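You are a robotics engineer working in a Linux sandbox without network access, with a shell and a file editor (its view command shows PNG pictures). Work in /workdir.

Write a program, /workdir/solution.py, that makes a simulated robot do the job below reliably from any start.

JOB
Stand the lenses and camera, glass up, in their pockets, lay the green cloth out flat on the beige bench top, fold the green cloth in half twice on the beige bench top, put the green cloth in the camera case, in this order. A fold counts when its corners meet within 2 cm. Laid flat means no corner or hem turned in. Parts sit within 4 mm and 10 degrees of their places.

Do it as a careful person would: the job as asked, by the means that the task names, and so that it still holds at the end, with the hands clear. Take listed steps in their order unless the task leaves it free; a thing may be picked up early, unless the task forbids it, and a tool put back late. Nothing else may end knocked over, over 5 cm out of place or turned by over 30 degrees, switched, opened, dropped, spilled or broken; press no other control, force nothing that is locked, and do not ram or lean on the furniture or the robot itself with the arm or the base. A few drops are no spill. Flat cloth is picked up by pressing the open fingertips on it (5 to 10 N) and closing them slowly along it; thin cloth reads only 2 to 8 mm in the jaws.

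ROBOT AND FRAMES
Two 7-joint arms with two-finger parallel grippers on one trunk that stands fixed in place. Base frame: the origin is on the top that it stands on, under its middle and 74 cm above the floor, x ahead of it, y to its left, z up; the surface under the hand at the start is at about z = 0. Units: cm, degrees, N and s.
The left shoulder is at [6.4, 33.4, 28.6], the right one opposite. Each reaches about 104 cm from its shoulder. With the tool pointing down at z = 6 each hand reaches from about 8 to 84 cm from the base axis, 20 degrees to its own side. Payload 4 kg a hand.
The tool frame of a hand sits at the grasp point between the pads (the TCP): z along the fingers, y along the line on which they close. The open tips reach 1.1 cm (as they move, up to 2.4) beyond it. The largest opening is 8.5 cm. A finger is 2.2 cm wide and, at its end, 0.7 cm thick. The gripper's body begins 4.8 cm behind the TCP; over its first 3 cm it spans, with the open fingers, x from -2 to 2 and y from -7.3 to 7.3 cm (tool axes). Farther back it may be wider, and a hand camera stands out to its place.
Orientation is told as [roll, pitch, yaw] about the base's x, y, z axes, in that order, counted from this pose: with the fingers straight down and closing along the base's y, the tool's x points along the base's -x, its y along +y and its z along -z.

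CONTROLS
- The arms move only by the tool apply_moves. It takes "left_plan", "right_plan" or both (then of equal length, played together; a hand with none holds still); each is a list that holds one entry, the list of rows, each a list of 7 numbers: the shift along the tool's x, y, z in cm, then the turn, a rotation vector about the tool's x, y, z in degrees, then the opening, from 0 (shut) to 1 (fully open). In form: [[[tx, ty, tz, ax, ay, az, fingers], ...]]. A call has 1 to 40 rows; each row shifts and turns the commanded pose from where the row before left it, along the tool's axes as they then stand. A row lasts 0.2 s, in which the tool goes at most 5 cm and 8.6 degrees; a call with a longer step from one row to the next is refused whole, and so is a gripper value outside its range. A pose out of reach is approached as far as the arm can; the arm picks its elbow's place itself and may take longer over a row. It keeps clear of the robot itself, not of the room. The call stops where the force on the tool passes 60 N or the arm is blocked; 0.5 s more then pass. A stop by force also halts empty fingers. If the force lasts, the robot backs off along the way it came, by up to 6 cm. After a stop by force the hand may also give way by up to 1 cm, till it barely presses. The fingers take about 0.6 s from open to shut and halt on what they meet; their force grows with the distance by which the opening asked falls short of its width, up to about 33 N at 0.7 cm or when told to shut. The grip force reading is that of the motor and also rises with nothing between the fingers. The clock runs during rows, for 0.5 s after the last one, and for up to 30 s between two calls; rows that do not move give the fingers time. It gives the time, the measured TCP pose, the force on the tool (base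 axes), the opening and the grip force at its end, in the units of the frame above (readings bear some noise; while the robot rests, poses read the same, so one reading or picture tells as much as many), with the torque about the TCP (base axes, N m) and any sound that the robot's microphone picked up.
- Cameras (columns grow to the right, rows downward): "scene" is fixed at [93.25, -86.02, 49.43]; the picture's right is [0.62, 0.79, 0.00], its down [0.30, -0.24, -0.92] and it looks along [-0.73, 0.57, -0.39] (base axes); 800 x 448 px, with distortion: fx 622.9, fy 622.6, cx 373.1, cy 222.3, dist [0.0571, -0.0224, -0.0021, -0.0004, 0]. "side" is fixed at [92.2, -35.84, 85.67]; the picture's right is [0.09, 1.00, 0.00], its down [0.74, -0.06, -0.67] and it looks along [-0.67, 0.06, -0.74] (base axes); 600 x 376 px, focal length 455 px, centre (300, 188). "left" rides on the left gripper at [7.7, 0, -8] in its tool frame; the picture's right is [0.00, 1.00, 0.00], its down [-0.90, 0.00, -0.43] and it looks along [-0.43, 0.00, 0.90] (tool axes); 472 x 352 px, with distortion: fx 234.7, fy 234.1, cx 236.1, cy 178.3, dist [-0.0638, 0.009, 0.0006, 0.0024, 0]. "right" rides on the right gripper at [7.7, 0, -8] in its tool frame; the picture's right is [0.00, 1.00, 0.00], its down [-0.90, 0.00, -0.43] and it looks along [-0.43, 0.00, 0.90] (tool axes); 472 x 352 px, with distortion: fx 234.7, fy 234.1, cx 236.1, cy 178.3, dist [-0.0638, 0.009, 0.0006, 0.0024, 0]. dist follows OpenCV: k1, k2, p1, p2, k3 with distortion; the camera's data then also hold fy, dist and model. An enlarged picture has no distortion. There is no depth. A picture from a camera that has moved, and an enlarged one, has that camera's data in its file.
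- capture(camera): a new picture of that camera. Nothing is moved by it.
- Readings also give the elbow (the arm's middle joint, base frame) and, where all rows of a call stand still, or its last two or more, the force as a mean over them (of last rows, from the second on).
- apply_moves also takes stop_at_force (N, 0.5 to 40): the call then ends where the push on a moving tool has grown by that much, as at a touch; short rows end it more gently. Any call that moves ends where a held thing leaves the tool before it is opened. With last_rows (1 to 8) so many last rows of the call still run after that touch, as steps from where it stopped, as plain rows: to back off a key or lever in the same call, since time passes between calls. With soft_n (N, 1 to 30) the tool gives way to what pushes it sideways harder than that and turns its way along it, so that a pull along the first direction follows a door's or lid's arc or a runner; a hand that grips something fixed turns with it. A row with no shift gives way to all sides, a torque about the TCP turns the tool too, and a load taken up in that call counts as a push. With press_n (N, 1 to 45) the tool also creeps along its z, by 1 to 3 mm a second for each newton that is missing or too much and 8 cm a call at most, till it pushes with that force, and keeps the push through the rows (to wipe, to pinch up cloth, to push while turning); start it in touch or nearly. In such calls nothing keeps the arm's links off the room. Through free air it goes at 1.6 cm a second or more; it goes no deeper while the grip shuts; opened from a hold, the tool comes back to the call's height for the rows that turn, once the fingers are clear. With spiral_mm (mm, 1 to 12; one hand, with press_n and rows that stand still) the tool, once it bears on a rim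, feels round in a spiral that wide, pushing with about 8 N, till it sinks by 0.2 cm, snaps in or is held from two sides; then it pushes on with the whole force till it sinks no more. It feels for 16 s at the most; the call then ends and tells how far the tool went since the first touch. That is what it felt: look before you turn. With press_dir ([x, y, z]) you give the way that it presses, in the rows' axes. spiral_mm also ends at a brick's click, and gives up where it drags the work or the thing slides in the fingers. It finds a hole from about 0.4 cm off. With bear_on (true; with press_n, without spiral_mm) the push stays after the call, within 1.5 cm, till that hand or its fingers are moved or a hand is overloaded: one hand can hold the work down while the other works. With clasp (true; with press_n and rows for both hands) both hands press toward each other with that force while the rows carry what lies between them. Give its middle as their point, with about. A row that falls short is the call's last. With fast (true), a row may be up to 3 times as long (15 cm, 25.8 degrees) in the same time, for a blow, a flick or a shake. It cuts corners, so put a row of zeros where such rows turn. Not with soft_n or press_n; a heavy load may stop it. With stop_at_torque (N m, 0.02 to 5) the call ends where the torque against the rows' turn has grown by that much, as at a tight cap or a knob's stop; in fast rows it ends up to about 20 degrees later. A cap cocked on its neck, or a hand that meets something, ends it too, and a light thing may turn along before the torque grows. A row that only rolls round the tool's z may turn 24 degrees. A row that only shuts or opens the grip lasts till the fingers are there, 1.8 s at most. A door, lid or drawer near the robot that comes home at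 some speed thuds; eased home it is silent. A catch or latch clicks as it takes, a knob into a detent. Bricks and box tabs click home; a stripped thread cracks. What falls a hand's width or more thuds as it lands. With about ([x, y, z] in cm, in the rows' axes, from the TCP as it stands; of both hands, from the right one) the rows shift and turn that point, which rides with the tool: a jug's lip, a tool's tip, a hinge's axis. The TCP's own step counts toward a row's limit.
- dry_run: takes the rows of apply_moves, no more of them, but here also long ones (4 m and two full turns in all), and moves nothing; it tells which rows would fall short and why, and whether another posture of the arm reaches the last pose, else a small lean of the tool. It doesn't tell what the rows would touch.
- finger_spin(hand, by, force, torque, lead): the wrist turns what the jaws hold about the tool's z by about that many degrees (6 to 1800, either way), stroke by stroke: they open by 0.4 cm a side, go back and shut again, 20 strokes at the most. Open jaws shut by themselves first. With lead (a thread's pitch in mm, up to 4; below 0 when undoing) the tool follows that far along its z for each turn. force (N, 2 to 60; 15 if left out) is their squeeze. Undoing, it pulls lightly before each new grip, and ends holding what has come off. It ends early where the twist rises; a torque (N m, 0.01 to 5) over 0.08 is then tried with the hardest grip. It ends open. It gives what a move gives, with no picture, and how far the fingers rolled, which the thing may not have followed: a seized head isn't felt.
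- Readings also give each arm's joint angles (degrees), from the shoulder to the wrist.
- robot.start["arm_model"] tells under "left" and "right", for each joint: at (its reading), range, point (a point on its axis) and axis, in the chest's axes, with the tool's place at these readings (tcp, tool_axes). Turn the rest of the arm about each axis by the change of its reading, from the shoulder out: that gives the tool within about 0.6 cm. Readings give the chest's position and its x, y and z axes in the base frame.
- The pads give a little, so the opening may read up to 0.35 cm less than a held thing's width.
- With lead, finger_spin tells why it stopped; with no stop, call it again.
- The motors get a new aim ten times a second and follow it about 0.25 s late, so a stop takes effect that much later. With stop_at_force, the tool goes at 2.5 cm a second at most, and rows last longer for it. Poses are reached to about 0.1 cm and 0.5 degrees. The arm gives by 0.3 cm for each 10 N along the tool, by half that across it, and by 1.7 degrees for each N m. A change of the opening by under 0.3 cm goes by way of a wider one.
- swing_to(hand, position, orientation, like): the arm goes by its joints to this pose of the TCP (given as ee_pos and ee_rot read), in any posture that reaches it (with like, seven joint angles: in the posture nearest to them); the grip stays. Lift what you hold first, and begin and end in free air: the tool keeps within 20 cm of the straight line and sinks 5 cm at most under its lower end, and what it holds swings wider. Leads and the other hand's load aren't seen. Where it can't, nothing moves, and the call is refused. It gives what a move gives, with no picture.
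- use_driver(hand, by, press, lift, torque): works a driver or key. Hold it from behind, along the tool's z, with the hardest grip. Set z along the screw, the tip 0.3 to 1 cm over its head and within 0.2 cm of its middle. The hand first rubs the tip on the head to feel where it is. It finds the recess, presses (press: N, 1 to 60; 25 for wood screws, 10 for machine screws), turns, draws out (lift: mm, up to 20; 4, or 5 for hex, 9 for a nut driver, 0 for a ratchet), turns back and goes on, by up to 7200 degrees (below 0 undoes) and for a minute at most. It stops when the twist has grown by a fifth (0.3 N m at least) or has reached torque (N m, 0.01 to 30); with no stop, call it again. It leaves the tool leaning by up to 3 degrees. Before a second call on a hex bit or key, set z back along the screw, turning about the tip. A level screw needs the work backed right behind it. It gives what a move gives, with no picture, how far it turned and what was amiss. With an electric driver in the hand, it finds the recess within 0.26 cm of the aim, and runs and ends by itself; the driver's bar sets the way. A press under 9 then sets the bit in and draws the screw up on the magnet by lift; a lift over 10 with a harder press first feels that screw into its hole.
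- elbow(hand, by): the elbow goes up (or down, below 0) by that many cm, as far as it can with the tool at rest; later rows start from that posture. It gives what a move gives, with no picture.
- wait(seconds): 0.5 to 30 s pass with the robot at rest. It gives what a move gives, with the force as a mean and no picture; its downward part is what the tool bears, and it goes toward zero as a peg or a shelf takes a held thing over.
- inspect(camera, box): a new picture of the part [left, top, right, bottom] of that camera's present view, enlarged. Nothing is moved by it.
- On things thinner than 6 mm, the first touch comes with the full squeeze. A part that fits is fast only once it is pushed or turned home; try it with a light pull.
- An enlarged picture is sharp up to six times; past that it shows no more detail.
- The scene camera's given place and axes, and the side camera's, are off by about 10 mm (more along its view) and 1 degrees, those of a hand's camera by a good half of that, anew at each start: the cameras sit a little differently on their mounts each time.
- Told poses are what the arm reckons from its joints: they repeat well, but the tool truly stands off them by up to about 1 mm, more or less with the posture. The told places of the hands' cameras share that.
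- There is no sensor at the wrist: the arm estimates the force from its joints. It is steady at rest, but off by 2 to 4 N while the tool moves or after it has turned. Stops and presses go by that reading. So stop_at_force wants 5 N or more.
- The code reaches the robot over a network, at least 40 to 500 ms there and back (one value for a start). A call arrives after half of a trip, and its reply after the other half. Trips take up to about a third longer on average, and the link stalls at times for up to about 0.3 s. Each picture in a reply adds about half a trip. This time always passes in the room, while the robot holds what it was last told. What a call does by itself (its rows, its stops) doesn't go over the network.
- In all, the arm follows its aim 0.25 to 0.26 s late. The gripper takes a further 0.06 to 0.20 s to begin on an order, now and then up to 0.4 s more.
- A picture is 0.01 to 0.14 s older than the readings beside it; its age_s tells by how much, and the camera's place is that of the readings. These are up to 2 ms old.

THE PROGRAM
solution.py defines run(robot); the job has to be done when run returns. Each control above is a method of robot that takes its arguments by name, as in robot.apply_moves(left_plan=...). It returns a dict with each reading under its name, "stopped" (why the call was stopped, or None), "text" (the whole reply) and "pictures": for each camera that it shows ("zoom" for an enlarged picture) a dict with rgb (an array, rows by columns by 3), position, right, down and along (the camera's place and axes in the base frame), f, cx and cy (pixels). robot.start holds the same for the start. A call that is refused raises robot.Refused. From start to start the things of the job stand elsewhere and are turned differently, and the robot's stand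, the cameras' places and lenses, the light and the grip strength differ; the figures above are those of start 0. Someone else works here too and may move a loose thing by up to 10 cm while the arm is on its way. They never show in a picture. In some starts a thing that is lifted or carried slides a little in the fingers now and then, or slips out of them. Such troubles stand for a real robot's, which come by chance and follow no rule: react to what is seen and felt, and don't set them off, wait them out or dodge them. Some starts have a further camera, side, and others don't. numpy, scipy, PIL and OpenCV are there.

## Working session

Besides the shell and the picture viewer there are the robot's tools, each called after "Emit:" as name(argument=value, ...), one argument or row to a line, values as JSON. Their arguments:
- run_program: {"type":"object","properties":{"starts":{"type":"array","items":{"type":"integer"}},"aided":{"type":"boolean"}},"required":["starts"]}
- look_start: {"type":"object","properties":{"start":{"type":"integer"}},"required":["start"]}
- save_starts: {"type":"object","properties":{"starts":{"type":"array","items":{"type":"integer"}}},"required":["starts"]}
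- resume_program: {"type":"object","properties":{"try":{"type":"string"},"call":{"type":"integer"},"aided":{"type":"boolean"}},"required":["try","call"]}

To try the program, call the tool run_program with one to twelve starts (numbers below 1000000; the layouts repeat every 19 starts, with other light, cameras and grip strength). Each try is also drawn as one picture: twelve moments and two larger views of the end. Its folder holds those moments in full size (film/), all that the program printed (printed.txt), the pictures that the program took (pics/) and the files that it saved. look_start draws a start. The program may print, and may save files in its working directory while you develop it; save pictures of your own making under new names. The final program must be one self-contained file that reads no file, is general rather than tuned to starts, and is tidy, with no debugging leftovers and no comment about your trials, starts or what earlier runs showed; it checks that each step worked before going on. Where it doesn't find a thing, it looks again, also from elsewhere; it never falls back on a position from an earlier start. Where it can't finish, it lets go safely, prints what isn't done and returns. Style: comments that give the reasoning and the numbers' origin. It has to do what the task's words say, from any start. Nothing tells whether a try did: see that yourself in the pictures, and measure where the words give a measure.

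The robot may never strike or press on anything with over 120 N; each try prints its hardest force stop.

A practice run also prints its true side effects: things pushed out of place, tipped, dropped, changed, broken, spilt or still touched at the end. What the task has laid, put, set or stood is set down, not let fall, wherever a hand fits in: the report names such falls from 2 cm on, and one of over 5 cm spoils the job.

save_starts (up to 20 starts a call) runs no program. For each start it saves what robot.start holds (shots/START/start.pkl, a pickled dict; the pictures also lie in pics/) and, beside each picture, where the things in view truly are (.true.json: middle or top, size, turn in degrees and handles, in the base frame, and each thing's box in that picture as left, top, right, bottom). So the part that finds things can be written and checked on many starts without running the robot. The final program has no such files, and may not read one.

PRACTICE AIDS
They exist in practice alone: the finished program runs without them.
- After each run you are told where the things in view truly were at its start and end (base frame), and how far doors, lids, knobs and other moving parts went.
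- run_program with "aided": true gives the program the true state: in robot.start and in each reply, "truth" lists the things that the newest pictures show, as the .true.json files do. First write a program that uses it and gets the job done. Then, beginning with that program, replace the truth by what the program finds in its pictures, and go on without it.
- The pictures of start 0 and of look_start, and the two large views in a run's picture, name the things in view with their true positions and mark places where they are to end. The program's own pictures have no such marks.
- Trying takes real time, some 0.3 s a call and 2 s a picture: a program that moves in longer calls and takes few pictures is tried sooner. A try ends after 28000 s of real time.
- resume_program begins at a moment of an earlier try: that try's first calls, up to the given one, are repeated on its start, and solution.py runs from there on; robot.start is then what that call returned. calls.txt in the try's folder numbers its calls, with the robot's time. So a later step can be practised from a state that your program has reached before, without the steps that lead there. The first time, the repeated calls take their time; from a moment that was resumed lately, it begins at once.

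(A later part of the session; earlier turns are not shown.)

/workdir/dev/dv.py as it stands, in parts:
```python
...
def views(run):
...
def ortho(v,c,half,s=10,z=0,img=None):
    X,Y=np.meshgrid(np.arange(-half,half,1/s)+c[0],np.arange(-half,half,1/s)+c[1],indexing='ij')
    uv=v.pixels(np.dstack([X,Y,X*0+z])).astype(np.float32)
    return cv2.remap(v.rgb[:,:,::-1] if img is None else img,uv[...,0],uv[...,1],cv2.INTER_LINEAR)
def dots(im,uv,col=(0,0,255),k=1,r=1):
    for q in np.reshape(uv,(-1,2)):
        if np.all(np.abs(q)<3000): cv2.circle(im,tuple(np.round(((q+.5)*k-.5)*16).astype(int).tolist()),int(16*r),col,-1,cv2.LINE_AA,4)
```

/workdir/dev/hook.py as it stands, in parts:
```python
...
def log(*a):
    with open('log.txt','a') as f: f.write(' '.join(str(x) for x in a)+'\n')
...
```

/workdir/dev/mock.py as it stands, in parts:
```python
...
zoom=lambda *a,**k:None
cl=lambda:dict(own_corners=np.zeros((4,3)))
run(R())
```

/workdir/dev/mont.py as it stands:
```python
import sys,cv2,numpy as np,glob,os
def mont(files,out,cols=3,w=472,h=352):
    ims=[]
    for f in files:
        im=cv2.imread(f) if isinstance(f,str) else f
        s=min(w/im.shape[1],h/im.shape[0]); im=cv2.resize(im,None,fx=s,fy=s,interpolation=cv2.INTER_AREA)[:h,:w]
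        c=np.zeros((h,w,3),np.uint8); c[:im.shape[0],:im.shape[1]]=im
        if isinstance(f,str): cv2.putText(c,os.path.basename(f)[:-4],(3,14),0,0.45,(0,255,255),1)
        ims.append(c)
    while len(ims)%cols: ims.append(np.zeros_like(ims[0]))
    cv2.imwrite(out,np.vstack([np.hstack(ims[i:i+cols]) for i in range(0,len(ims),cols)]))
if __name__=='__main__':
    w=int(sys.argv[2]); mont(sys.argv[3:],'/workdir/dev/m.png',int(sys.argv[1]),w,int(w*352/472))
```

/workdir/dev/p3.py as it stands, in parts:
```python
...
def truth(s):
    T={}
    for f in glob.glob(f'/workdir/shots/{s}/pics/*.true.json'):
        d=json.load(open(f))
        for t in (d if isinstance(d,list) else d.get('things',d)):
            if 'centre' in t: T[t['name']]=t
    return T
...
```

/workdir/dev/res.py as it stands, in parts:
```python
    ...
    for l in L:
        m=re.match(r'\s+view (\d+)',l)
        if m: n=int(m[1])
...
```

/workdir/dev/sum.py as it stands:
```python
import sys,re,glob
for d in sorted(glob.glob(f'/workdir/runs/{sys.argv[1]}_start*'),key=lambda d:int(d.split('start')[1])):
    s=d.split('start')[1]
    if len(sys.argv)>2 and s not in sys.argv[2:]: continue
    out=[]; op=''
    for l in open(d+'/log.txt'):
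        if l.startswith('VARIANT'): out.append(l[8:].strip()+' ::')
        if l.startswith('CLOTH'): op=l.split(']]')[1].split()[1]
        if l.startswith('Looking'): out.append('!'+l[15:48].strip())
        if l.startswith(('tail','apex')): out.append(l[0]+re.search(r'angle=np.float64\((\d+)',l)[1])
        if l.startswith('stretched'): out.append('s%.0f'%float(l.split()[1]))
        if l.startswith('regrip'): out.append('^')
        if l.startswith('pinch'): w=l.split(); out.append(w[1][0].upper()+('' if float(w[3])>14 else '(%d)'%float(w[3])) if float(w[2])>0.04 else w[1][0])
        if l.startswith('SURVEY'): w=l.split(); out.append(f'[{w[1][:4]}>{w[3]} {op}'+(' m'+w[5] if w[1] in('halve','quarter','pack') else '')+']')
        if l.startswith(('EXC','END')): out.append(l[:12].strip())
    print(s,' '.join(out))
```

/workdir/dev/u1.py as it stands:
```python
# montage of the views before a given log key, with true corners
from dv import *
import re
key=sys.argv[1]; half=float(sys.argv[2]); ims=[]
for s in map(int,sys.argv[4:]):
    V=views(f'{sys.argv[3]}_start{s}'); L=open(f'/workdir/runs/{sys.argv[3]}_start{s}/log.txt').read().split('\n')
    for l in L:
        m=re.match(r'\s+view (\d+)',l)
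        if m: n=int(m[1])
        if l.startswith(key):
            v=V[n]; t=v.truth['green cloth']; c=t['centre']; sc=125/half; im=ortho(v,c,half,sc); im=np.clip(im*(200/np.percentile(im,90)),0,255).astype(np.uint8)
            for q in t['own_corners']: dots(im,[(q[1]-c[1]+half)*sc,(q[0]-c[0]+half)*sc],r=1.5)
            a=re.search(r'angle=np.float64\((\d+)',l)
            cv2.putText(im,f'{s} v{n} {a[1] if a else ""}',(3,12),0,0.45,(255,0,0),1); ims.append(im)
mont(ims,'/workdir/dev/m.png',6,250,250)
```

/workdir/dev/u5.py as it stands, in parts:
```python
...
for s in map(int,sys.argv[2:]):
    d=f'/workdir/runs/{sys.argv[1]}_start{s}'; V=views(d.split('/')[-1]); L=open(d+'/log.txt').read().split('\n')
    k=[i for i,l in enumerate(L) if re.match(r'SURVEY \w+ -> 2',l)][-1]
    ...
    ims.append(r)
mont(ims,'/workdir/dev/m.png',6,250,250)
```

Emit:
run_program(
  starts=[38,39,40,41,42,43,44,45,46,47,48,49],
  aided=true,
)

```text
start 38: the program ran to its end; ended at 280 s after 126 calls; force stops 0; side effects: none; picture: runs/016_start38/film.png
truly, at the start (base frame, cm): silver lens middle [45.5, 8.2, 2.8], turned -157.0 degrees; black lens middle [30.3, 17.3, 2.7], turned -10.0 degrees; gold lens middle [51.9, 5.3, 3.0], turned 37.0 degrees; blue camera middle [50.6, 14.5, 2.0], turned 2.0 degrees; green cloth middle [27.1, -67.5, 1.6], its own corners [[22.1, -74.5, 0.1], [17.9, -68.2, 0.1], [40.0, -69.1, 0.1], [25.5, -75.7, 0.1]], 27% lying open; beige bench top top [16.5, -19.5, 0.0], turned 90.0 degrees; camera case top [39.9, -9.0, 1.3], turned 90.0 degrees; camera kit board middle [36.5, -4.5, 0.5], turned 90.0 degrees; camera case middle [36.5, -9.0, 2.2], turned 90.0 degrees
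truly, at the end (base frame, cm): silver lens middle [45.5, 8.2, 2.8], turned -157.0 degrees; black lens middle [30.3, 17.3, 2.7], turned -10.0 degrees; gold lens middle [51.9, 5.3, 3.0], turned 37.0 degrees; blue camera middle [50.6, 14.5, 2.0], turned 2.0 degrees; green cloth middle [46.7, -30.7, 0.6], its own corners [[60.1, -32.2, -0.5], [56.2, -35.8, 0.1], [53.9, -40.0, 0.1], [53.3, -40.2, 0.2]], 29% lying open; beige bench top top [16.5, -19.5, 0.0], turned 90.0 degrees; camera case top [39.9, -9.0, 1.3], turned 90.0 degrees; camera case middle [36.5, -9.0, 2.2], turned 90.0 degrees; camera kit board middle [36.5, -4.5, 0.5], turned 90.0 degrees

start 39: the program ran to its end; ended at 313 s after 115 calls; force stops 0; side effects: none; picture: runs/016_start39/film.png
truly, at the start (base frame, cm): silver lens middle [51.8, 7.2, 2.8], turned 45.0 degrees; black lens middle [33.1, 8.6, 3.6], turned 64.0 degrees; gold lens middle [43.8, 23.5, 2.1], turned -167.0 degrees; blue camera middle [40.0, 14.5, 2.0], turned 169.0 degrees; green cloth middle [28.1, -77.1, 1.7], its own corners [[29.9, -85.4, 0.1], [19.5, -80.7, 0.2], [36.5, -66.8, 0.1], [33.5, -82.6, 0.1]], 23% lying open; beige bench top top [16.5, -19.5, 0.0], turned 90.0 degrees; camera case top [39.9, -9.0, 1.3], turned 90.0 degrees; camera kit board middle [36.5, -4.5, 0.5], turned 90.0 degrees; camera case middle [36.5, -9.0, 2.2], turned 90.0 degrees
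truly, at the end (base frame, cm): silver lens middle [51.8, 7.2, 2.8], turned 45.0 degrees; black lens middle [33.1, 8.6, 3.6], turned 64.0 degrees; gold lens middle [43.8, 23.5, 2.1], turned -167.0 degrees; blue camera middle [40.0, 14.5, 2.0], turned 169.0 degrees; green cloth middle [35.2, -39.2, 0.2], its own corners [[54.6, -54.6, 0.4], [19.8, -56.8, 0.9], [17.9, -27.8, 0.1], [49.8, -21.1, 0.1]], 93% lying open; beige bench top top [16.5, -19.5, 0.0], turned 90.0 degrees; camera case top [39.9, -9.0, 1.3], turned 90.0 degrees; camera kit board middle [36.5, -4.5, 0.5], turned 90.0 degrees; camera case middle [36.5, -9.0, 2.2], turned 90.0 degrees

start 40: the program ran to its end; ended at 546 s after 244 calls; force stops 0; side effects: none; picture: runs/016_start40/film.png
truly, at the start (base frame, cm): silver lens middle [42.5, 14.3, 1.9], turned -89.0 degrees; black lens middle [38.0, 8.0, 3.6], turned -99.0 degrees; gold lens middle [54.9, 10.7, 2.1], turned 26.0 degrees; blue camera middle [34.6, 19.2, 2.0], turned 90.0 degrees; green cloth middle [24.6, -73.0, 1.5], its own corners [[24.4, -80.4, 0.1], [15.1, -78.6, 0.1], [33.2, -68.0, 0.1], [28.7, -79.7, 0.2]], 25% lying open; camera case top [39.9, -9.0, 1.3], turned 90.0 degrees; camera kit board middle [36.5, -4.5, 0.5], turned 90.0 degrees; camera case middle [36.5, -9.0, 2.2], turned 90.0 degrees
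truly, at the end (base frame, cm): silver lens middle [42.5, 14.3, 1.9], turned -89.0 degrees; black lens middle [38.0, 8.0, 3.6], turned -99.0 degrees; gold lens middle [54.9, 10.7, 2.1], turned 26.0 degrees; blue camera middle [34.6, 19.2, 2.0], turned 90.0 degrees; green cloth middle [29.6, -43.1, 0.2], its own corners [[38.6, -59.7, 0.4], [34.7, -25.3, 0.9], [39.6, -27.2, 0.1], [34.8, -61.5, 1.0]], 51% lying open; beige bench top top [16.5, -19.5, 0.0], turned 90.0 degrees; camera case top [39.9, -9.0, 1.3], turned 90.0 degrees; camera kit board middle [36.5, -4.5, 0.5], turned 90.0 degrees; camera case middle [36.5, -9.0, 2.2], turned 90.0 degrees

start 41: the program ran to its end; ended at 324 s after 139 calls; force stops 0; side effects: none; picture: runs/016_start41/film.png
truly, at the start (base frame, cm): silver lens middle [53.8, 49.9, 1.9], turned -162.0 degrees; black lens middle [36.7, 40.5, 3.6], turned -156.0 degrees; gold lens middle [31.6, 35.6, 3.0], turned 71.0 degrees; blue camera middle [42.8, 44.6, 2.4], turned -61.0 degrees; green cloth middle [23.2, -37.6, 2.0], its own corners [[19.7, -47.1, 0.1], [14.1, -37.3, 0.2], [32.0, -37.2, 0.1], [25.2, -44.0, 0.1]], 22% lying open; beige bench top top [16.5, 10.5, 0.0], turned 90.0 degrees; camera case top [39.9, 21.0, 1.3], turned 90.0 degrees; camera kit board middle [36.5, 25.5, 0.5], turned 90.0 degrees; camera case middle [36.5, 21.0, 2.2], turned 90.0 degrees
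truly, at the end (base frame, cm): silver lens middle [53.8, 49.9, 1.9], turned -162.0 degrees; black lens middle [36.7, 40.5, 3.6], turned -156.0 degrees; gold lens middle [31.6, 35.6, 3.0], turned 71.0 degrees; blue camera middle [42.8, 44.6, 2.4], turned -61.0 degrees; green cloth middle [45.9, -23.6, 0.5], its own corners [[58.2, -23.2, 1.1], [57.6, -22.3, 0.0], [53.9, -32.4, 0.1], [52.8, -33.6, 0.1]], 28% lying open; beige bench top top [16.5, 10.5, 0.0], turned 90.0 degrees; camera case top [39.9, 21.0, 1.3], turned 90.0 degrees; camera case middle [36.5, 21.0, 2.2], turned 90.0 degrees; camera kit board middle [36.5, 25.5, 0.5], turned 90.0 degrees

start 42: the program ran to its end; ended at 381 s after 175 calls; force stops 0; side effects: none; picture: runs/016_start42/film.png
truly, at the start (base frame, cm): silver lens middle [51.7, 13.4, 2.4], turned 142.0 degrees; black lens middle [29.2, 6.0, 3.6], turned -3.0 degrees; gold lens middle [33.8, 15.3, 1.1], turned -179.0 degrees; blue camera middle [26.1, 21.8, 2.0], turned -97.0 degrees; green cloth middle [26.1, -71.9, 1.7], its own corners [[26.2, -82.3, 0.1], [17.0, -76.5, 0.1], [33.8, -69.0, 0.1], [29.9, -76.2, 0.2]], 22% lying open; beige bench top top [16.5, -19.5, 0.0], turned 90.0 degrees; camera case top [39.9, -9.0, 1.3], turned 90.0 degrees; camera kit board middle [36.5, -4.5, 0.5], turned 90.0 degrees; camera case middle [36.5, -9.0, 2.2], turned 90.0 degrees
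truly, at the end (base frame, cm): silver lens middle [51.7, 13.4, 2.4], turned 142.0 degrees; black lens middle [29.2, 6.0, 3.6], turned -3.0 degrees; gold lens middle [33.8, 15.3, 1.1], turned -179.0 degrees; blue camera middle [26.1, 21.8, 2.0], turned -97.0 degrees; green cloth middle [41.0, -6.2, 1.8], its own corners [[48.7, -15.4, 1.4], [48.8, -14.4, 1.4], [51.7, -6.9, 4.8], [51.7, -7.0, 4.9]], 27% lying open; beige bench top top [16.5, -19.5, 0.0], turned 90.0 degrees; camera case top [39.9, -9.0, 1.3], turned 90.0 degrees; camera case middle [36.5, -9.0, 2.2], turned 90.0 degrees; camera kit board middle [36.5, -4.5, 0.5], turned 90.0 degrees

start 43: the program ran to its end; ended at 274 s after 130 calls; force stops 0; side effects: none; picture: runs/016_start43/film.png
truly, at the start (base frame, cm): silver lens middle [45.8, 10.8, 2.8], turned 53.0 degrees; black lens middle [27.7, 6.5, 3.6], turned -69.0 degrees; gold lens middle [54.3, 6.0, 2.1], turned 79.0 degrees; blue camera middle [29.8, 21.2, 2.0], turned 48.0 degrees; green cloth middle [21.8, -78.6, 2.0], its own corners [[21.3, -86.5, 0.1], [12.6, -82.6, 1.3], [27.6, -73.3, 0.3], [23.6, -85.8, 0.1]], 19% lying open; camera case top [39.9, -9.0, 1.3], turned 90.0 degrees; camera kit board middle [36.5, -4.5, 0.5], turned 90.0 degrees; camera case middle [36.5, -9.0, 2.2], turned 90.0 degrees
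truly, at the end (base frame, cm): silver lens middle [45.8, 10.8, 2.8], turned 53.0 degrees; black lens middle [27.7, 6.5, 3.6], turned -69.0 degrees; gold lens middle [54.3, 6.0, 2.1], turned 79.0 degrees; blue camera middle [29.8, 21.2, 2.0], turned 48.0 degrees; green cloth middle [36.9, -45.1, 1.1], its own corners [[45.7, -37.1, 1.0], [29.4, -39.1, 0.2], [31.3, -46.2, 3.4], [30.1, -41.6, 0.5]], 21% lying open; beige bench top top [16.5, -19.5, 0.0], turned 90.0 degrees; camera case top [39.9, -9.0, 1.3], turned 90.0 degrees; camera kit board middle [36.5, -4.5, 0.5], turned 90.0 degrees; camera case middle [36.5, -9.0, 2.2], turned 90.0 degrees

start 44: the program ran to its end; ended at 383 s after 152 calls; force stops 0; side effects: none; picture: runs/016_start44/film.png
truly, at the start (base frame, cm): silver lens middle [44.6, 14.4, 1.9], turned 19.0 degrees; black lens middle [51.6, 14.8, 1.4], turned -175.0 degrees; gold lens middle [33.3, 14.7, 1.1], turned -179.0 degrees; blue camera middle [55.5, 5.9, 2.0], turned 180.0 degrees; green cloth middle [28.1, -74.6, 1.9], its own corners [[26.9, -81.3, 0.1], [18.8, -74.3, 0.1], [39.7, -71.5, 0.1], [30.5, -81.5, 0.2]], 22% lying open; beige bench top top [16.5, -19.5, 0.0], turned 90.0 degrees; camera case top [39.9, -9.0, 1.3], turned 90.0 degrees; camera kit board middle [36.5, -4.5, 0.5], turned 90.0 degrees; camera case middle [36.5, -9.0, 2.2], turned 90.0 degrees
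truly, at the end (base frame, cm): silver lens middle [44.6, 14.4, 1.9], turned 19.0 degrees; black lens middle [51.6, 14.8, 1.4], turned -175.0 degrees; gold lens middle [33.3, 14.7, 1.1], turned -179.0 degrees; blue camera middle [55.5, 5.9, 2.0], turned 180.0 degrees; green cloth middle [39.2, -7.4, 1.6], its own corners [[48.0, -14.9, 2.1], [47.8, -15.7, 1.5], [48.1, -15.9, 1.4], [46.2, -16.0, 1.7]], 25% lying open; beige bench top top [16.5, -19.5, 0.0], turned 90.0 degrees; camera case top [39.9, -9.0, 1.3], turned 90.0 degrees; camera case middle [36.5, -9.0, 2.2], turned 90.0 degrees; camera kit board middle [36.5, -4.5, 0.5], turned 90.0 degrees

start 45: the program ran to its end; ended at 343 s after 149 calls; force stops 0; side effects: none; picture: runs/016_start45/film.png
truly, at the start (base frame, cm): silver lens middle [48.7, 40.1, 2.8], turned -154.0 degrees; black lens middle [21.4, 36.6, 3.6], turned -179.0 degrees; gold lens middle [40.2, 41.5, 3.0], turned -92.0 degrees; blue camera middle [35.6, 39.5, 2.9], turned -159.0 degrees; green cloth middle [28.6, -42.7, 1.8], its own corners [[27.4, -50.4, 0.1], [19.3, -44.1, 0.3], [39.7, -37.8, 0.1], [30.5, -50.1, 0.2]], 26% lying open; beige bench top top [16.5, 10.5, 0.0], turned 90.0 degrees; camera case top [39.9, 21.0, 1.3], turned 90.0 degrees; camera kit board middle [36.5, 25.5, 0.5], turned 90.0 degrees; camera case middle [36.5, 21.0, 2.2], turned 90.0 degrees
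truly, at the end (base frame, cm): silver lens middle [48.7, 40.1, 2.8], turned -154.0 degrees; black lens middle [21.4, 36.6, 3.6], turned -179.0 degrees; gold lens middle [40.2, 41.5, 3.0], turned -92.0 degrees; blue camera middle [35.6, 39.5, 2.9], turned -159.0 degrees; green cloth middle [44.5, -25.1, 0.3], its own corners [[52.1, -34.3, 1.4], [52.3, -32.7, 0.1], [54.3, -32.1, 0.3], [51.6, -34.1, 0.1]], 27% lying open; beige bench top top [16.5, 10.5, 0.0], turned 90.0 degrees; camera case top [39.9, 21.0, 1.3], turned 90.0 degrees; camera case middle [36.5, 21.0, 2.2], turned 90.0 degrees; camera kit board middle [36.5, 25.5, 0.5], turned 90.0 degrees

start 46: the program ran to its end; ended at 353 s after 153 calls; force stops 0; side effects: none; picture: runs/016_start46/film.png
truly, at the start (base frame, cm): silver lens middle [35.2, 43.5, 2.4], turned -64.0 degrees; black lens middle [25.1, 37.3, 3.6], turned 90.0 degrees; gold lens middle [32.8, 35.4, 3.0], turned 102.0 degrees; blue camera middle [42.6, 45.4, 1.5], turned -87.0 degrees; green cloth middle [22.5, -44.7, 1.7], its own corners [[17.1, -51.1, 0.1], [12.2, -42.0, 0.1], [34.3, -44.4, 0.1], [21.1, -51.2, 2.8]], 24% lying open; beige bench top top [16.5, 10.5, 0.0], turned 90.0 degrees; camera case top [39.9, 21.0, 1.3], turned 90.0 degrees; camera kit board middle [36.5, 25.5, 0.5], turned 90.0 degrees; camera case middle [36.5, 21.0, 2.2], turned 90.0 degrees
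truly, at the end (base frame, cm): silver lens middle [35.2, 43.5, 2.4], turned -64.0 degrees; black lens middle [25.1, 37.3, 3.6], turned 90.0 degrees; gold lens middle [32.8, 35.4, 3.0], turned 102.0 degrees; blue camera middle [42.6, 45.4, 1.5], turned -87.0 degrees; green cloth middle [47.5, -23.4, 0.6], its own corners [[55.3, -33.2, 0.1], [53.8, -33.3, 0.1], [59.8, -26.8, 0.2], [59.1, -21.3, -0.3]], 28% lying open; beige bench top top [16.5, 10.5, 0.0], turned 90.0 degrees; camera case top [39.9, 21.0, 1.3], turned 90.0 degrees; camera case middle [36.5, 21.0, 2.2], turned 90.0 degrees; camera kit board middle [36.5, 25.5, 0.5], turned 90.0 degrees

start 47: the program ran to its end; ended at 340 s after 153 calls; force stops 0; side effects: none; picture: runs/016_start47/film.png
truly, at the start (base frame, cm): silver lens middle [40.1, 47.8, 1.9], turned 0.0 degrees; black lens middle [35.3, 44.7, 1.4], turned 0.0 degrees; gold lens middle [36.4, 54.1, 2.1], turned 20.0 degrees; blue camera middle [55.5, 36.3, 2.4], turned -109.0 degrees; green cloth middle [24.8, -38.3, 1.6], its own corners [[21.4, -46.1, 0.1], [14.0, -38.5, 1.0], [39.0, -30.8, 0.1], [25.1, -45.9, 0.3]], 28% lying open; beige bench top top [16.5, 10.5, 0.0], turned 90.0 degrees; camera case top [39.9, 21.0, 1.3], turned 90.0 degrees; camera kit board middle [36.5, 25.5, 0.5], turned 90.0 degrees; camera case middle [36.5, 21.0, 2.2], turned 90.0 degrees
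truly, at the end (base frame, cm): silver lens middle [40.1, 47.8, 1.9], turned 0.0 degrees; black lens middle [35.3, 44.7, 1.4], turned 0.0 degrees; gold lens middle [36.4, 54.1, 2.1], turned 20.0 degrees; blue camera middle [55.5, 36.3, 2.4], turned -109.0 degrees; green cloth middle [31.3, -30.5, 0.3], its own corners [[20.8, -48.8, 3.1], [53.0, -41.7, 0.1], [40.5, -8.4, 0.2], [17.0, -21.3, 3.6]], 84% lying open; beige bench top top [16.5, 10.5, 0.0], turned 90.0 degrees; camera case top [39.9, 21.0, 1.3], turned 90.0 degrees; camera case middle [36.5, 21.0, 2.2], turned 90.0 degrees; camera kit board middle [36.5, 25.5, 0.5], turned 90.0 degrees

start 48: the program ran to its end; ended at 387 s after 151 calls; force stops 0; side effects: none; picture: runs/016_start48/film.png
truly, at the start (base frame, cm): silver lens middle [47.6, 13.6, 2.4], turned -94.0 degrees; black lens middle [38.4, 7.1, 3.6], turned 174.0 degrees; gold lens middle [52.4, 10.8, 3.0], turned -122.0 degrees; blue camera middle [33.6, 14.6, 2.4], turned -169.0 degrees; green cloth middle [24.9, -75.2, 1.8], its own corners [[23.6, -84.9, 0.1], [15.5, -78.7, 0.1], [34.7, -73.0, 0.1], [26.4, -82.2, 0.2]], 24% lying open; camera case top [39.9, -9.0, 1.3], turned 90.0 degrees; camera kit board middle [36.5, -4.5, 0.5], turned 90.0 degrees; camera case middle [36.5, -9.0, 2.2], turned 90.0 degrees
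truly, at the end (base frame, cm): silver lens middle [47.6, 13.6, 2.4], turned -94.0 degrees; black lens middle [38.4, 7.1, 3.6], turned 174.0 degrees; gold lens middle [52.4, 10.8, 3.0], turned -122.0 degrees; blue camera middle [33.6, 14.6, 2.4], turned -169.0 degrees; green cloth middle [44.6, -32.9, 0.3], its own corners [[51.7, -42.5, 1.3], [52.3, -40.9, 0.1], [53.9, -39.8, 0.3], [51.2, -42.7, 0.1]], 27% lying open; beige bench top top [16.5, -19.5, 0.0], turned 90.0 degrees; camera case top [39.9, -9.0, 1.3], turned 90.0 degrees; camera case middle [36.5, -9.0, 2.2], turned 90.0 degrees; camera kit board middle [36.5, -4.5, 0.5], turned 90.0 degrees

start 49: the program ran to its end; ended at 446 s after 186 calls; force stops 0; side effects: none; picture: runs/016_start49/film.png
truly, at the start (base frame, cm): silver lens middle [39.0, 8.5, 2.8], turned 85.0 degrees; black lens middle [25.1, 7.3, 3.6], turned 90.0 degrees; gold lens middle [48.8, 11.4, 3.0], turned -37.0 degrees; blue camera middle [28.1, 22.4, 2.0], turned -46.0 degrees; green cloth middle [27.0, -72.6, 2.0], its own corners [[26.6, -82.0, 0.1], [17.3, -76.5, 0.1], [34.3, -68.1, 0.1], [28.8, -77.9, 1.4]], 24% lying open; beige bench top top [16.5, -19.5, 0.0], turned 90.0 degrees; camera case top [39.9, -9.0, 1.3], turned 90.0 degrees; camera kit board middle [36.5, -4.5, 0.5], turned 90.0 degrees; camera case middle [36.5, -9.0, 2.2], turned 90.0 degrees
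truly, at the end (base frame, cm): silver lens middle [39.0, 8.5, 2.8], turned 85.0 degrees; black lens middle [25.1, 7.3, 3.6], turned 90.0 degrees; gold lens middle [48.8, 11.4, 3.0], turned -37.0 degrees; blue camera middle [28.1, 22.4, 2.0], turned -46.0 degrees; green cloth middle [41.3, -6.9, 1.8], its own corners [[48.8, -16.7, 1.7], [49.0, -16.2, 1.4], [51.4, -6.4, 3.5], [51.6, -7.0, 3.9]], 27% lying open; beige bench top top [16.5, -19.5, 0.0], turned 90.0 degrees; camera case top [39.9, -9.0, 1.3], turned 90.0 degrees; camera case middle [36.5, -9.0, 2.2], turned 90.0 degrees; camera kit board middle [36.5, -4.5, 0.5], turned 90.0 degrees
```

```bash
cd /workdir && python3 dev/sum.py 016
```

```text
38 8 5.2 2.0 135 :: [heap>0 0.27] R t96 L s39 a106 R s32 [shak>1 0.98] L R [halv>2 0.51 m0.9] ^ L R [quar>0 0.29 m10.5]
39 14 5.2 2.0 165 :: [heap>0 0.23] R t88 t91 L !stopped in row 12 (left hand): th [put_>0 0.17] ^ R t105 t108 t115 L s39 a106 R s29 [shak>0 0.93]
40 8 6.5 2.0 105 :: [heap>0 0.25] R t76 t78 L s39 a100 R s31 [shak>1 0.98] L R [halv>2 0.5 m0.9] L R [quar>3 0.26 m2.0] L r r r r !the right hand gets no hold of th [put_>3 0.26] L r r r r !the right hand gets no hold of th [put_>3 0.26] R t105 L s38 a107 R s31 [shak>0 0.51]
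41 14 6.5 2.0 135 :: [heap>0 0.22] R t57 ^ l l L s39 a107 R s31 [shak>1 0.98] L R [halv>2 0.51 m0.8] L R [quar>0 0.28 m12.3]
42 8 5.2 2.8 165 :: [heap>0 0.22] R t99 l L s39 a114 R s31 [shak>0 0.86] L R [lay_>1 0.97] L R [halv>2 0.51 m1.8] L ^ R [quar>3 0.26 m3.7] L R [pack>0 0.27 m9.6]
43 14 5.2 2.8 105 :: [heap>0 0.19] ^ R t100 t99 l ^ L s39 a118 !the lowest point wasn't the next [put_>0 0.35] R t127 t109 t108 l ^ l ^ l l !the left hand gets no hold of the [put_>0 0.21]
44 8 6.5 2.8 135 :: [heap>0 0.22] R t84 t84 L s39 a112 R s31 [shak>1 0.98] L R [halv>2 0.51 m0.7] L R [quar>3 0.25 m1.6] ^ L R [pack>0 0.25 m2.1]
45 14 6.5 2.8 165 :: [heap>0 0.26] R t96 L s39 a113 R s31 [shak>0 0.93] L R [lay_>1 0.99] L R [halv>2 0.51 m1.4] L R [quar>0 0.27 m3.4]
46 8 5.2 2.0 105 :: [heap>0 0.24] R t80 t84 L s39 a111 R s31 [shak>0 0.95] L R [lay_>1 0.97] L R [halv>2 0.51 m1.3] L R [quar>0 0.28 m13.1]
47 14 5.2 2.0 135 :: [heap>0 0.28] R t61 t65 L s39 a104 R s31 [shak>0 0.87] L R [lay_>0 0.85] R t111 L s39 a108 r R s30 [shak>0 0.84]
48 8 6.5 2.0 165 :: [heap>0 0.24] R t59 t65 L s39 a107 R s31 [shak>0 0.89] L ^ R [lay_>1 0.98] L R [halv>2 0.51 m1.8] ^ L R [quar>0 0.27 m4.0]
49 14 6.5 2.0 105 :: [heap>0 0.24] ^ R t92 t93 l ^ L s39 a112 ^ R s31 [shak>0 0.94] l L R [lay_>1 0.98] L R [halv>2 0.51 m1.1] ^ L ^ R [quar>3 0.26 m1.9] L R [pack>0 0.27 m10.8]
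```

```bash
cd /workdir/dev && export OMP_NUM_THREADS=1 && cat > u6.py <<'EOF'
# per start: survey before, hanging zoom, survey after, for a step
from dv import *
import re
step=sys.argv[2]; ims=[]
def top(v,half):
    t=v.truth['green cloth']; c=t['centre']; sc=125/half; r=ortho(v,c,half,sc); r=np.clip(r*(200/np.percentile(r,90)),0,255).astype(np.uint8)
    for q in t['own_corners']: dots(r,[(q[1]-c[1]+half)*sc,(q[0]-c[0]+half)*sc],r=1.5)
    return r
for s in sys.argv[3:]:
    d=f'/workdir/runs/{sys.argv[1]}_start{s}'; V=views(d.split('/')[-1]); z=None
    for l in open(d+'/log.txt'):
        m=re.match(r'\s+view (\d+)',l)
        if m: n=int(m[1])
        m=re.match(r'\s+zoom (\d+) (\w+)',l)
        if m: z=d+'/z%02d_%s.png'%(int(m[1]),m[2])
        if l.startswith('SURVEY '+step):
            a=top(V[prev],14 if step=='pack' else 22); cv2.putText(a,s,(3,12),0,0.45,(0,0,255),1); ims.append(a)
            if z and step in z:
                im=cv2.imread(z); h,w=im.shape[:2]; im=im[:,(w-h)//2:(w+h)//2]; ims.append(np.clip(im*(230/np.percentile(im,85)),0,255).astype(np.uint8))
            ims.append(top(V[n],14 if step in('pack','quarter') else 22))
        if l.startswith('SURVEY'): prev=n
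mont(ims,'/workdir/dev/m.png',6,250,250)
EOF
python3 u6.py 016 quarter 38 40 41 42 44 45 46 48 49; for s in 38 40 41 42 44 45 46 48 49; do echo $s $(grep -h "^RIDGE\|^VAR" ../runs/016_start$s/log.txt | cut -d' ' -f2- | tr '\n' ' '); done
```

```text
38 8 5.2 2.0 135 left [15.95 16.25 36.18 37.32] right [15.91 16.36 36.66 36.8 ] left [20.62 20.75 21.18 21.31] right [15.03 15.27 15.82 16.08]
40 8 6.5 2.0 105 left [16.12 16.29 36.53 37.32] right [14.72 16.14 36.14 36.38] left [20.22 20.41 20.43 20.71] right [14.42 14.43 14.76 14.8 ]
41 14 6.5 2.0 135 left [15.9 16.17 36.32 37.28] right [15.48 16.41 36.33 36.47] left [20.28 20.68 20.89 20.93] right [13.94 14. 14.58 14.65]
42 8 5.2 2.8 165 left [15.98 16.01 36.1 37.22] right [15.9 16.12 36.01 36.94] left [20.33 21.36 21.6 21.83] right [14.03 14.67 14.88 16.11]
44 8 6.5 2.8 135 left [15.79 16.25 36.3 37.25] right [16.08 16.36 35.99 36.43] left [20.6 20.77 20.9 21.12] right [12.99 14.24 14.5 14.96]
45 14 6.5 2.8 165 left [15.41 16.05 36.54 37.11] right [15.45 16.28 35.52 37.11] left [20.13 20.31 20.61 20.66] right [13.01 13.33 14.29 15.46]
46 8 5.2 2.0 105 left [15.83 16.21 35.69 36.71] right [15.93 16.1 36.46 37.77] left [21.33 21.78 21.86 22.19] right [14.89 15.57 16.11 16.17]
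48 8 6.5 2.0 165 left [15.88 16.11 36.05 36.7 ] right [15.63 16. 36.24 36.88] left [19.66 20.33 20.84 20.95] right [12.99 13.15 14.22 15.54]
49 14 6.5 2.0 105 left [15.23 16.07 36.8 37.01] right [15.33 16.39 35.56 37.18] left [20.67 20.81 21.13 21.22] right [13.4 14.42 14.76 15.01]
```

View /workdir/dev/m.png

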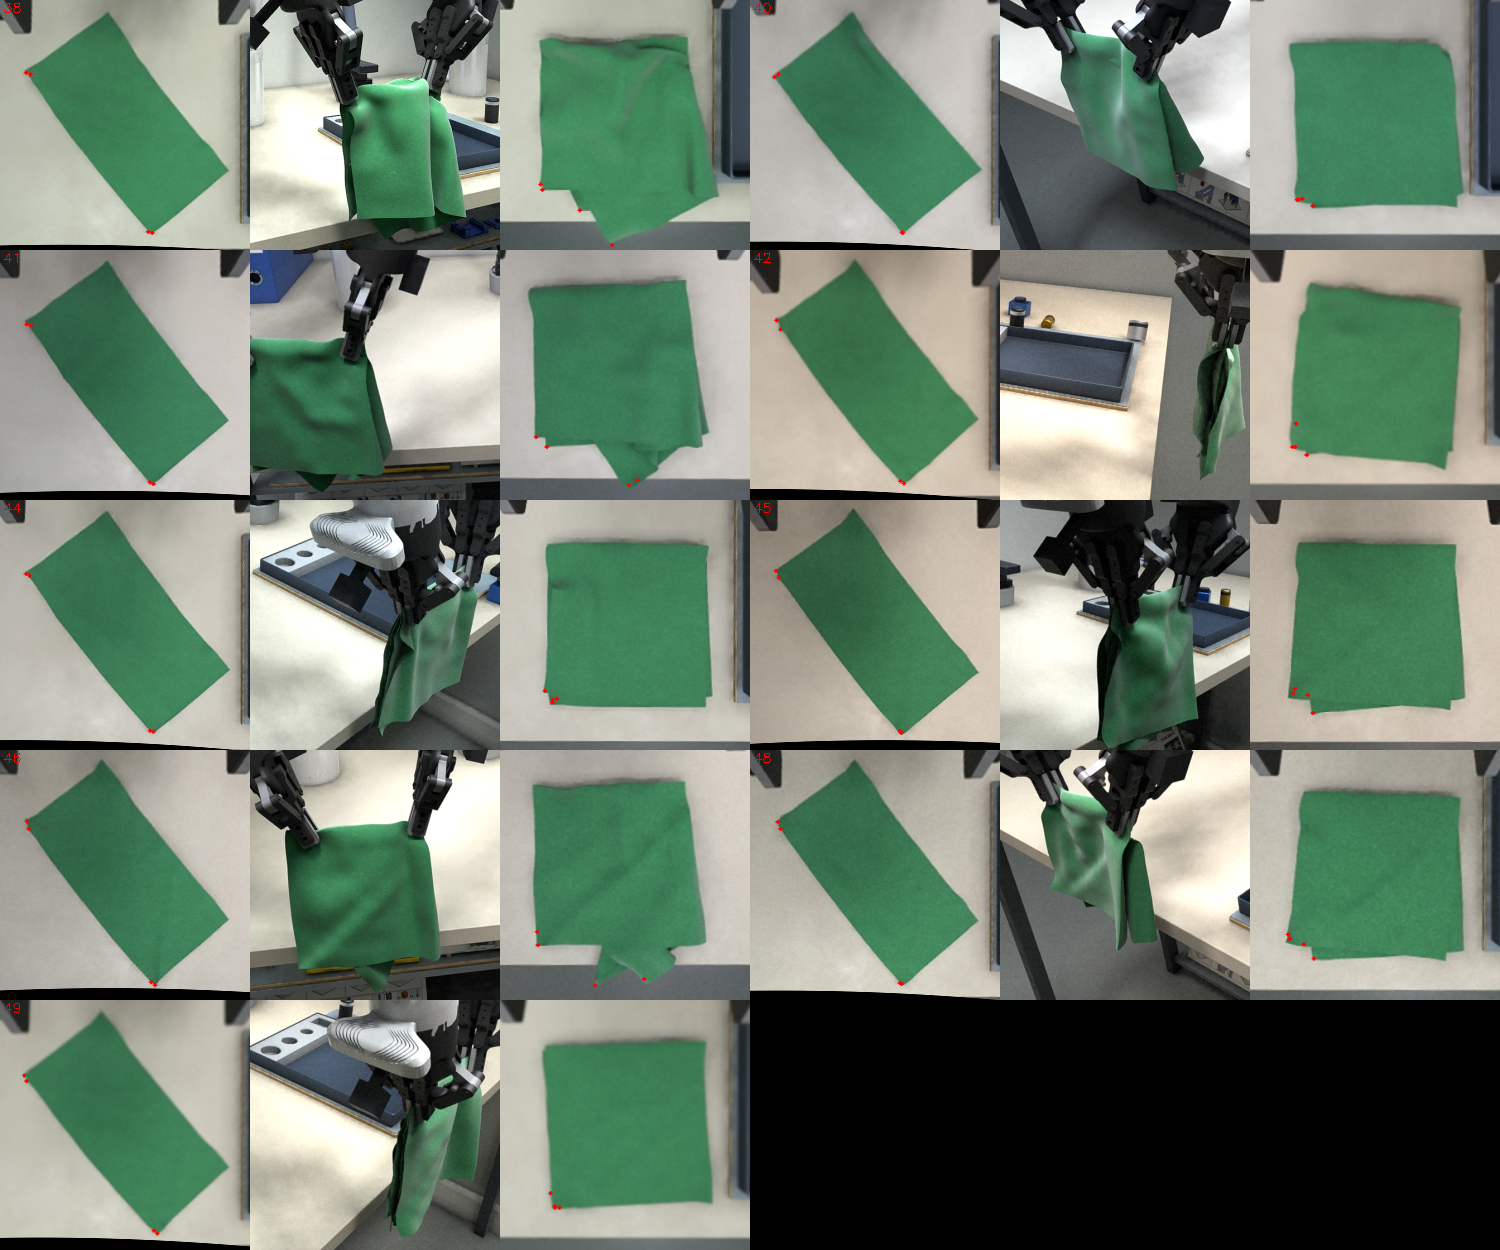

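```bash
cd /workdir/dev && export OMP_NUM_THREADS=1
python3 u1.py "SURVEY" 24 016 39 43 47 42 45 48; cp m.png m2.png; for s in 38 40 41 42 44 45 46 48 49; do echo $s $(sed -n '/SURVEY halve/,$p' ../runs/016_start$s/log.txt | grep "^pinch\|^regrip" | head -6 | cut -d' ' -f1-4 | tr '\n' ' '); done; sed -n '/SURVEY shake/,/SURVEY lay/p' ../runs/016_start47/log.txt | cut -c1-200 | head -36
```

```text
38 regrip 0.43 4.6 pinch left 0.26 34.0 pinch right 0.99 29.9
40 pinch left 0.25 37.0 pinch right 0.92 32.0 pinch left 0.17 36.9 pinch right 0.0 29.1 pinch right 0.0 28.6 pinch right 0.0 18.8
41 pinch left 0.27 20.9 pinch right 1.13 18.4
42 pinch left 0.24 37.2 regrip 0.27 11.1 pinch right 0.27 38.2 pinch left 0.27 37.2 pinch right 0.21 37.0
44 pinch left 0.28 21.3 pinch right 0.32 21.1 regrip 0.64 4.5 pinch left 0.32 20.6 pinch right 0.28 20.7
45 pinch left 0.28 38.2 pinch right 0.28 17.0
46 pinch left 0.25 26.6 pinch right 0.93 26.6
48 regrip 0.56 2.7 pinch left 0.28 21.9 pinch right 0.28 21.6
49 regrip 0.43 3.9 pinch left 0.29 27.3 regrip 0.36 8.5 pinch right 0.29 27.8 pinch left 0.29 27.7 pinch right 0.2 27.7
SURVEY shake_out -> 0 miss 47.6 area 1102 gaps [0.33 0.76 0.13 0.29] sides [32.81 35.84 32.2  33.45] wav 1.23 [[18.6, -18.4], [20.3, -51.1], [56.0, -47.5], [51.9, -15.5]]
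take {'left': Pinch(spot=array([ 50.23, -19.75,   0.  ]), way=-172.72477316794783, opening=3.6, at_edge=True, goal=(array([ 22.2, -19. ,   1.8]), 180)), 'right': Pinch(spot=array([ 53.44, -43.82,   0.
   #81 184s/862 apply r [ 55.41 -43.66   7.35] F[ 0.  1. -0.] w3.65 g0 el[ 35. -34.  59.] 
   view 23 right #82
shift_in [ 0.  0. -0.] 1.24 195.36
   #83 188s/870 apply l [ 52.23 -19.41   7.28] F[ 1.  1. -2.] w3.58 g0 el[34.  5. 43.] 
   view 24 left #84
shift_in [-0.1 -0.1 -0. ] 0.56 195.79
   #85 190s/876 apply l [ 51.99 -19.65   2.95] F[ 2.  1. -3.] w3.58 g0 el[34.  4. 41.] 
   #86 192s/886 apply l [ 52.07 -19.65   2.35] F[0. 2. 6.] w3.65 g1 el[34.  4. 41.] 
   #87 194s/900 apply l [ 50.5  -19.99   2.56] F[2. 0. 4.] w0.83 g6 el[33.  4. 43.] 
   #88 195s/913 apply l [ 50.24 -19.94   2.55] F[1. 0. 0.] w0.16 g24 el[33.  4. 43.] 
   #89 196s/918 apply l [ 50.11 -19.83   3.05] F[ 0.  0. -3.] w0.16 g24 el[33.  4. 43.] 
pinch left 0.16 24.0 [ 50.01 -19.85   0.65]
   #90 198s/926 apply r [ 55.29 -43.64   2.92] F[0. 1. 1.] w3.65 g0 el[ 37. -35.  57.] 
   #91 200s/937 apply r [ 55.35 -43.59   2.32] F[-1.  0.  8.] w3.68 g1 el[ 37. -35.  57.] 
   #92 202s/949 apply r [ 53.81 -43.83   2.45] F[3. 1. 9.] w0.19 g35 el[ 36. -35.  58.] 
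   #93 203s/955 apply r [ 53.51 -43.83   2.74] F[ 1.  1. -2.] w0.19 g35 el[ 36. -35.  58.] 
   #94 203s/960 apply r [ 53.45 -43.83   3.35] F[-0.  1. -1.] w0.19 g35 el[ 36. -35.  58.] 
pinch right 0.19 34.8 [ 53.36 -43.84   0.95]
   #95 207s/986 apply l [ 61.27 -20.26  38.02] F[ 1. -1. -0.] w0.16 g24 el[29. 14. 58.] r [ 62.14 -44.73  38.31] F[-0.  0. -2.] w0.19 g35 el[ 33. -36.  61.] 
CLOTH [[52.0, -21.1, 5.0], [58.2, -48.1, 3.3], [62.6, -47.6, 36.0], [62.1, -18.9, 36.0]] 37.2 0.13 
   #97 213s/1038 apply l [ 22.97 -20.82   4.16] F[ 2. -0. -4.] w0.16 g24 el[19.  3. 55.] r [ 23.52 -45.11   4.04] F[ 2.  0. -1.] w0.19 g35 el[ 27. -42.  64.] 
   #98 215s/1048 apply l [ 22.95 -20.84   4.12] F[ 2. -0. -4.] w4.06 g0 el[19.  3. 55.] r [ 23.48 -45.06   4.01] F[ 1.  0. -2.] w4.00 g0 el[ 27. -42.  64.] 
   #99 217s/1061 apply l [ 17.83 -20.11  12.99] F[ 1. -0. -1.] w4.06 g0 el[14. 12. 64.] r [ 18.46 -45.13  12.98] F[ 0.  1. -2.] w4.00 g0 el[ 17. -38.  69.] 
   #100 222s/1067 apply l [39.97 14.97 30.2 ] F[ 1.  1. -3.] w8.48 g0 el[13. 28. 70.] 
   #101 226s/1075 apply r [ 42.06 -34.95  36.9 ] F[ 1. -0.  0.] w8.51 g0 el[ 10. -34.  70.] 
   view 25 right #102
CLOTH [[50.4, -21.2, 0.1], [53.9, -44.6, 0.1], [19.4, -47.9, 1.5], [16.2, -19.0, 1.1]] 1.8 0.85 
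SURVEY lay_again -> 0 miss 45.6 area 1087 gaps [0.16 0.12 0.38 0.55] sides [31.48 35.02 29.57 35.69] wav 0.51 [[15.3, -16.9], [19.0, -48.2], [53.9, -45.0], [51.0, -15.6]]
SURVEY shake_out -> 0 miss 45.0 area 1075 gaps [0.24 0.08 0.54 0.25] sides [31.88 33.27 35.93 28.78] wav 1.78 [[14.0, -19.4], [21.2, -50.5], [53.3, -41.9], [40.6, -8.3]]
```

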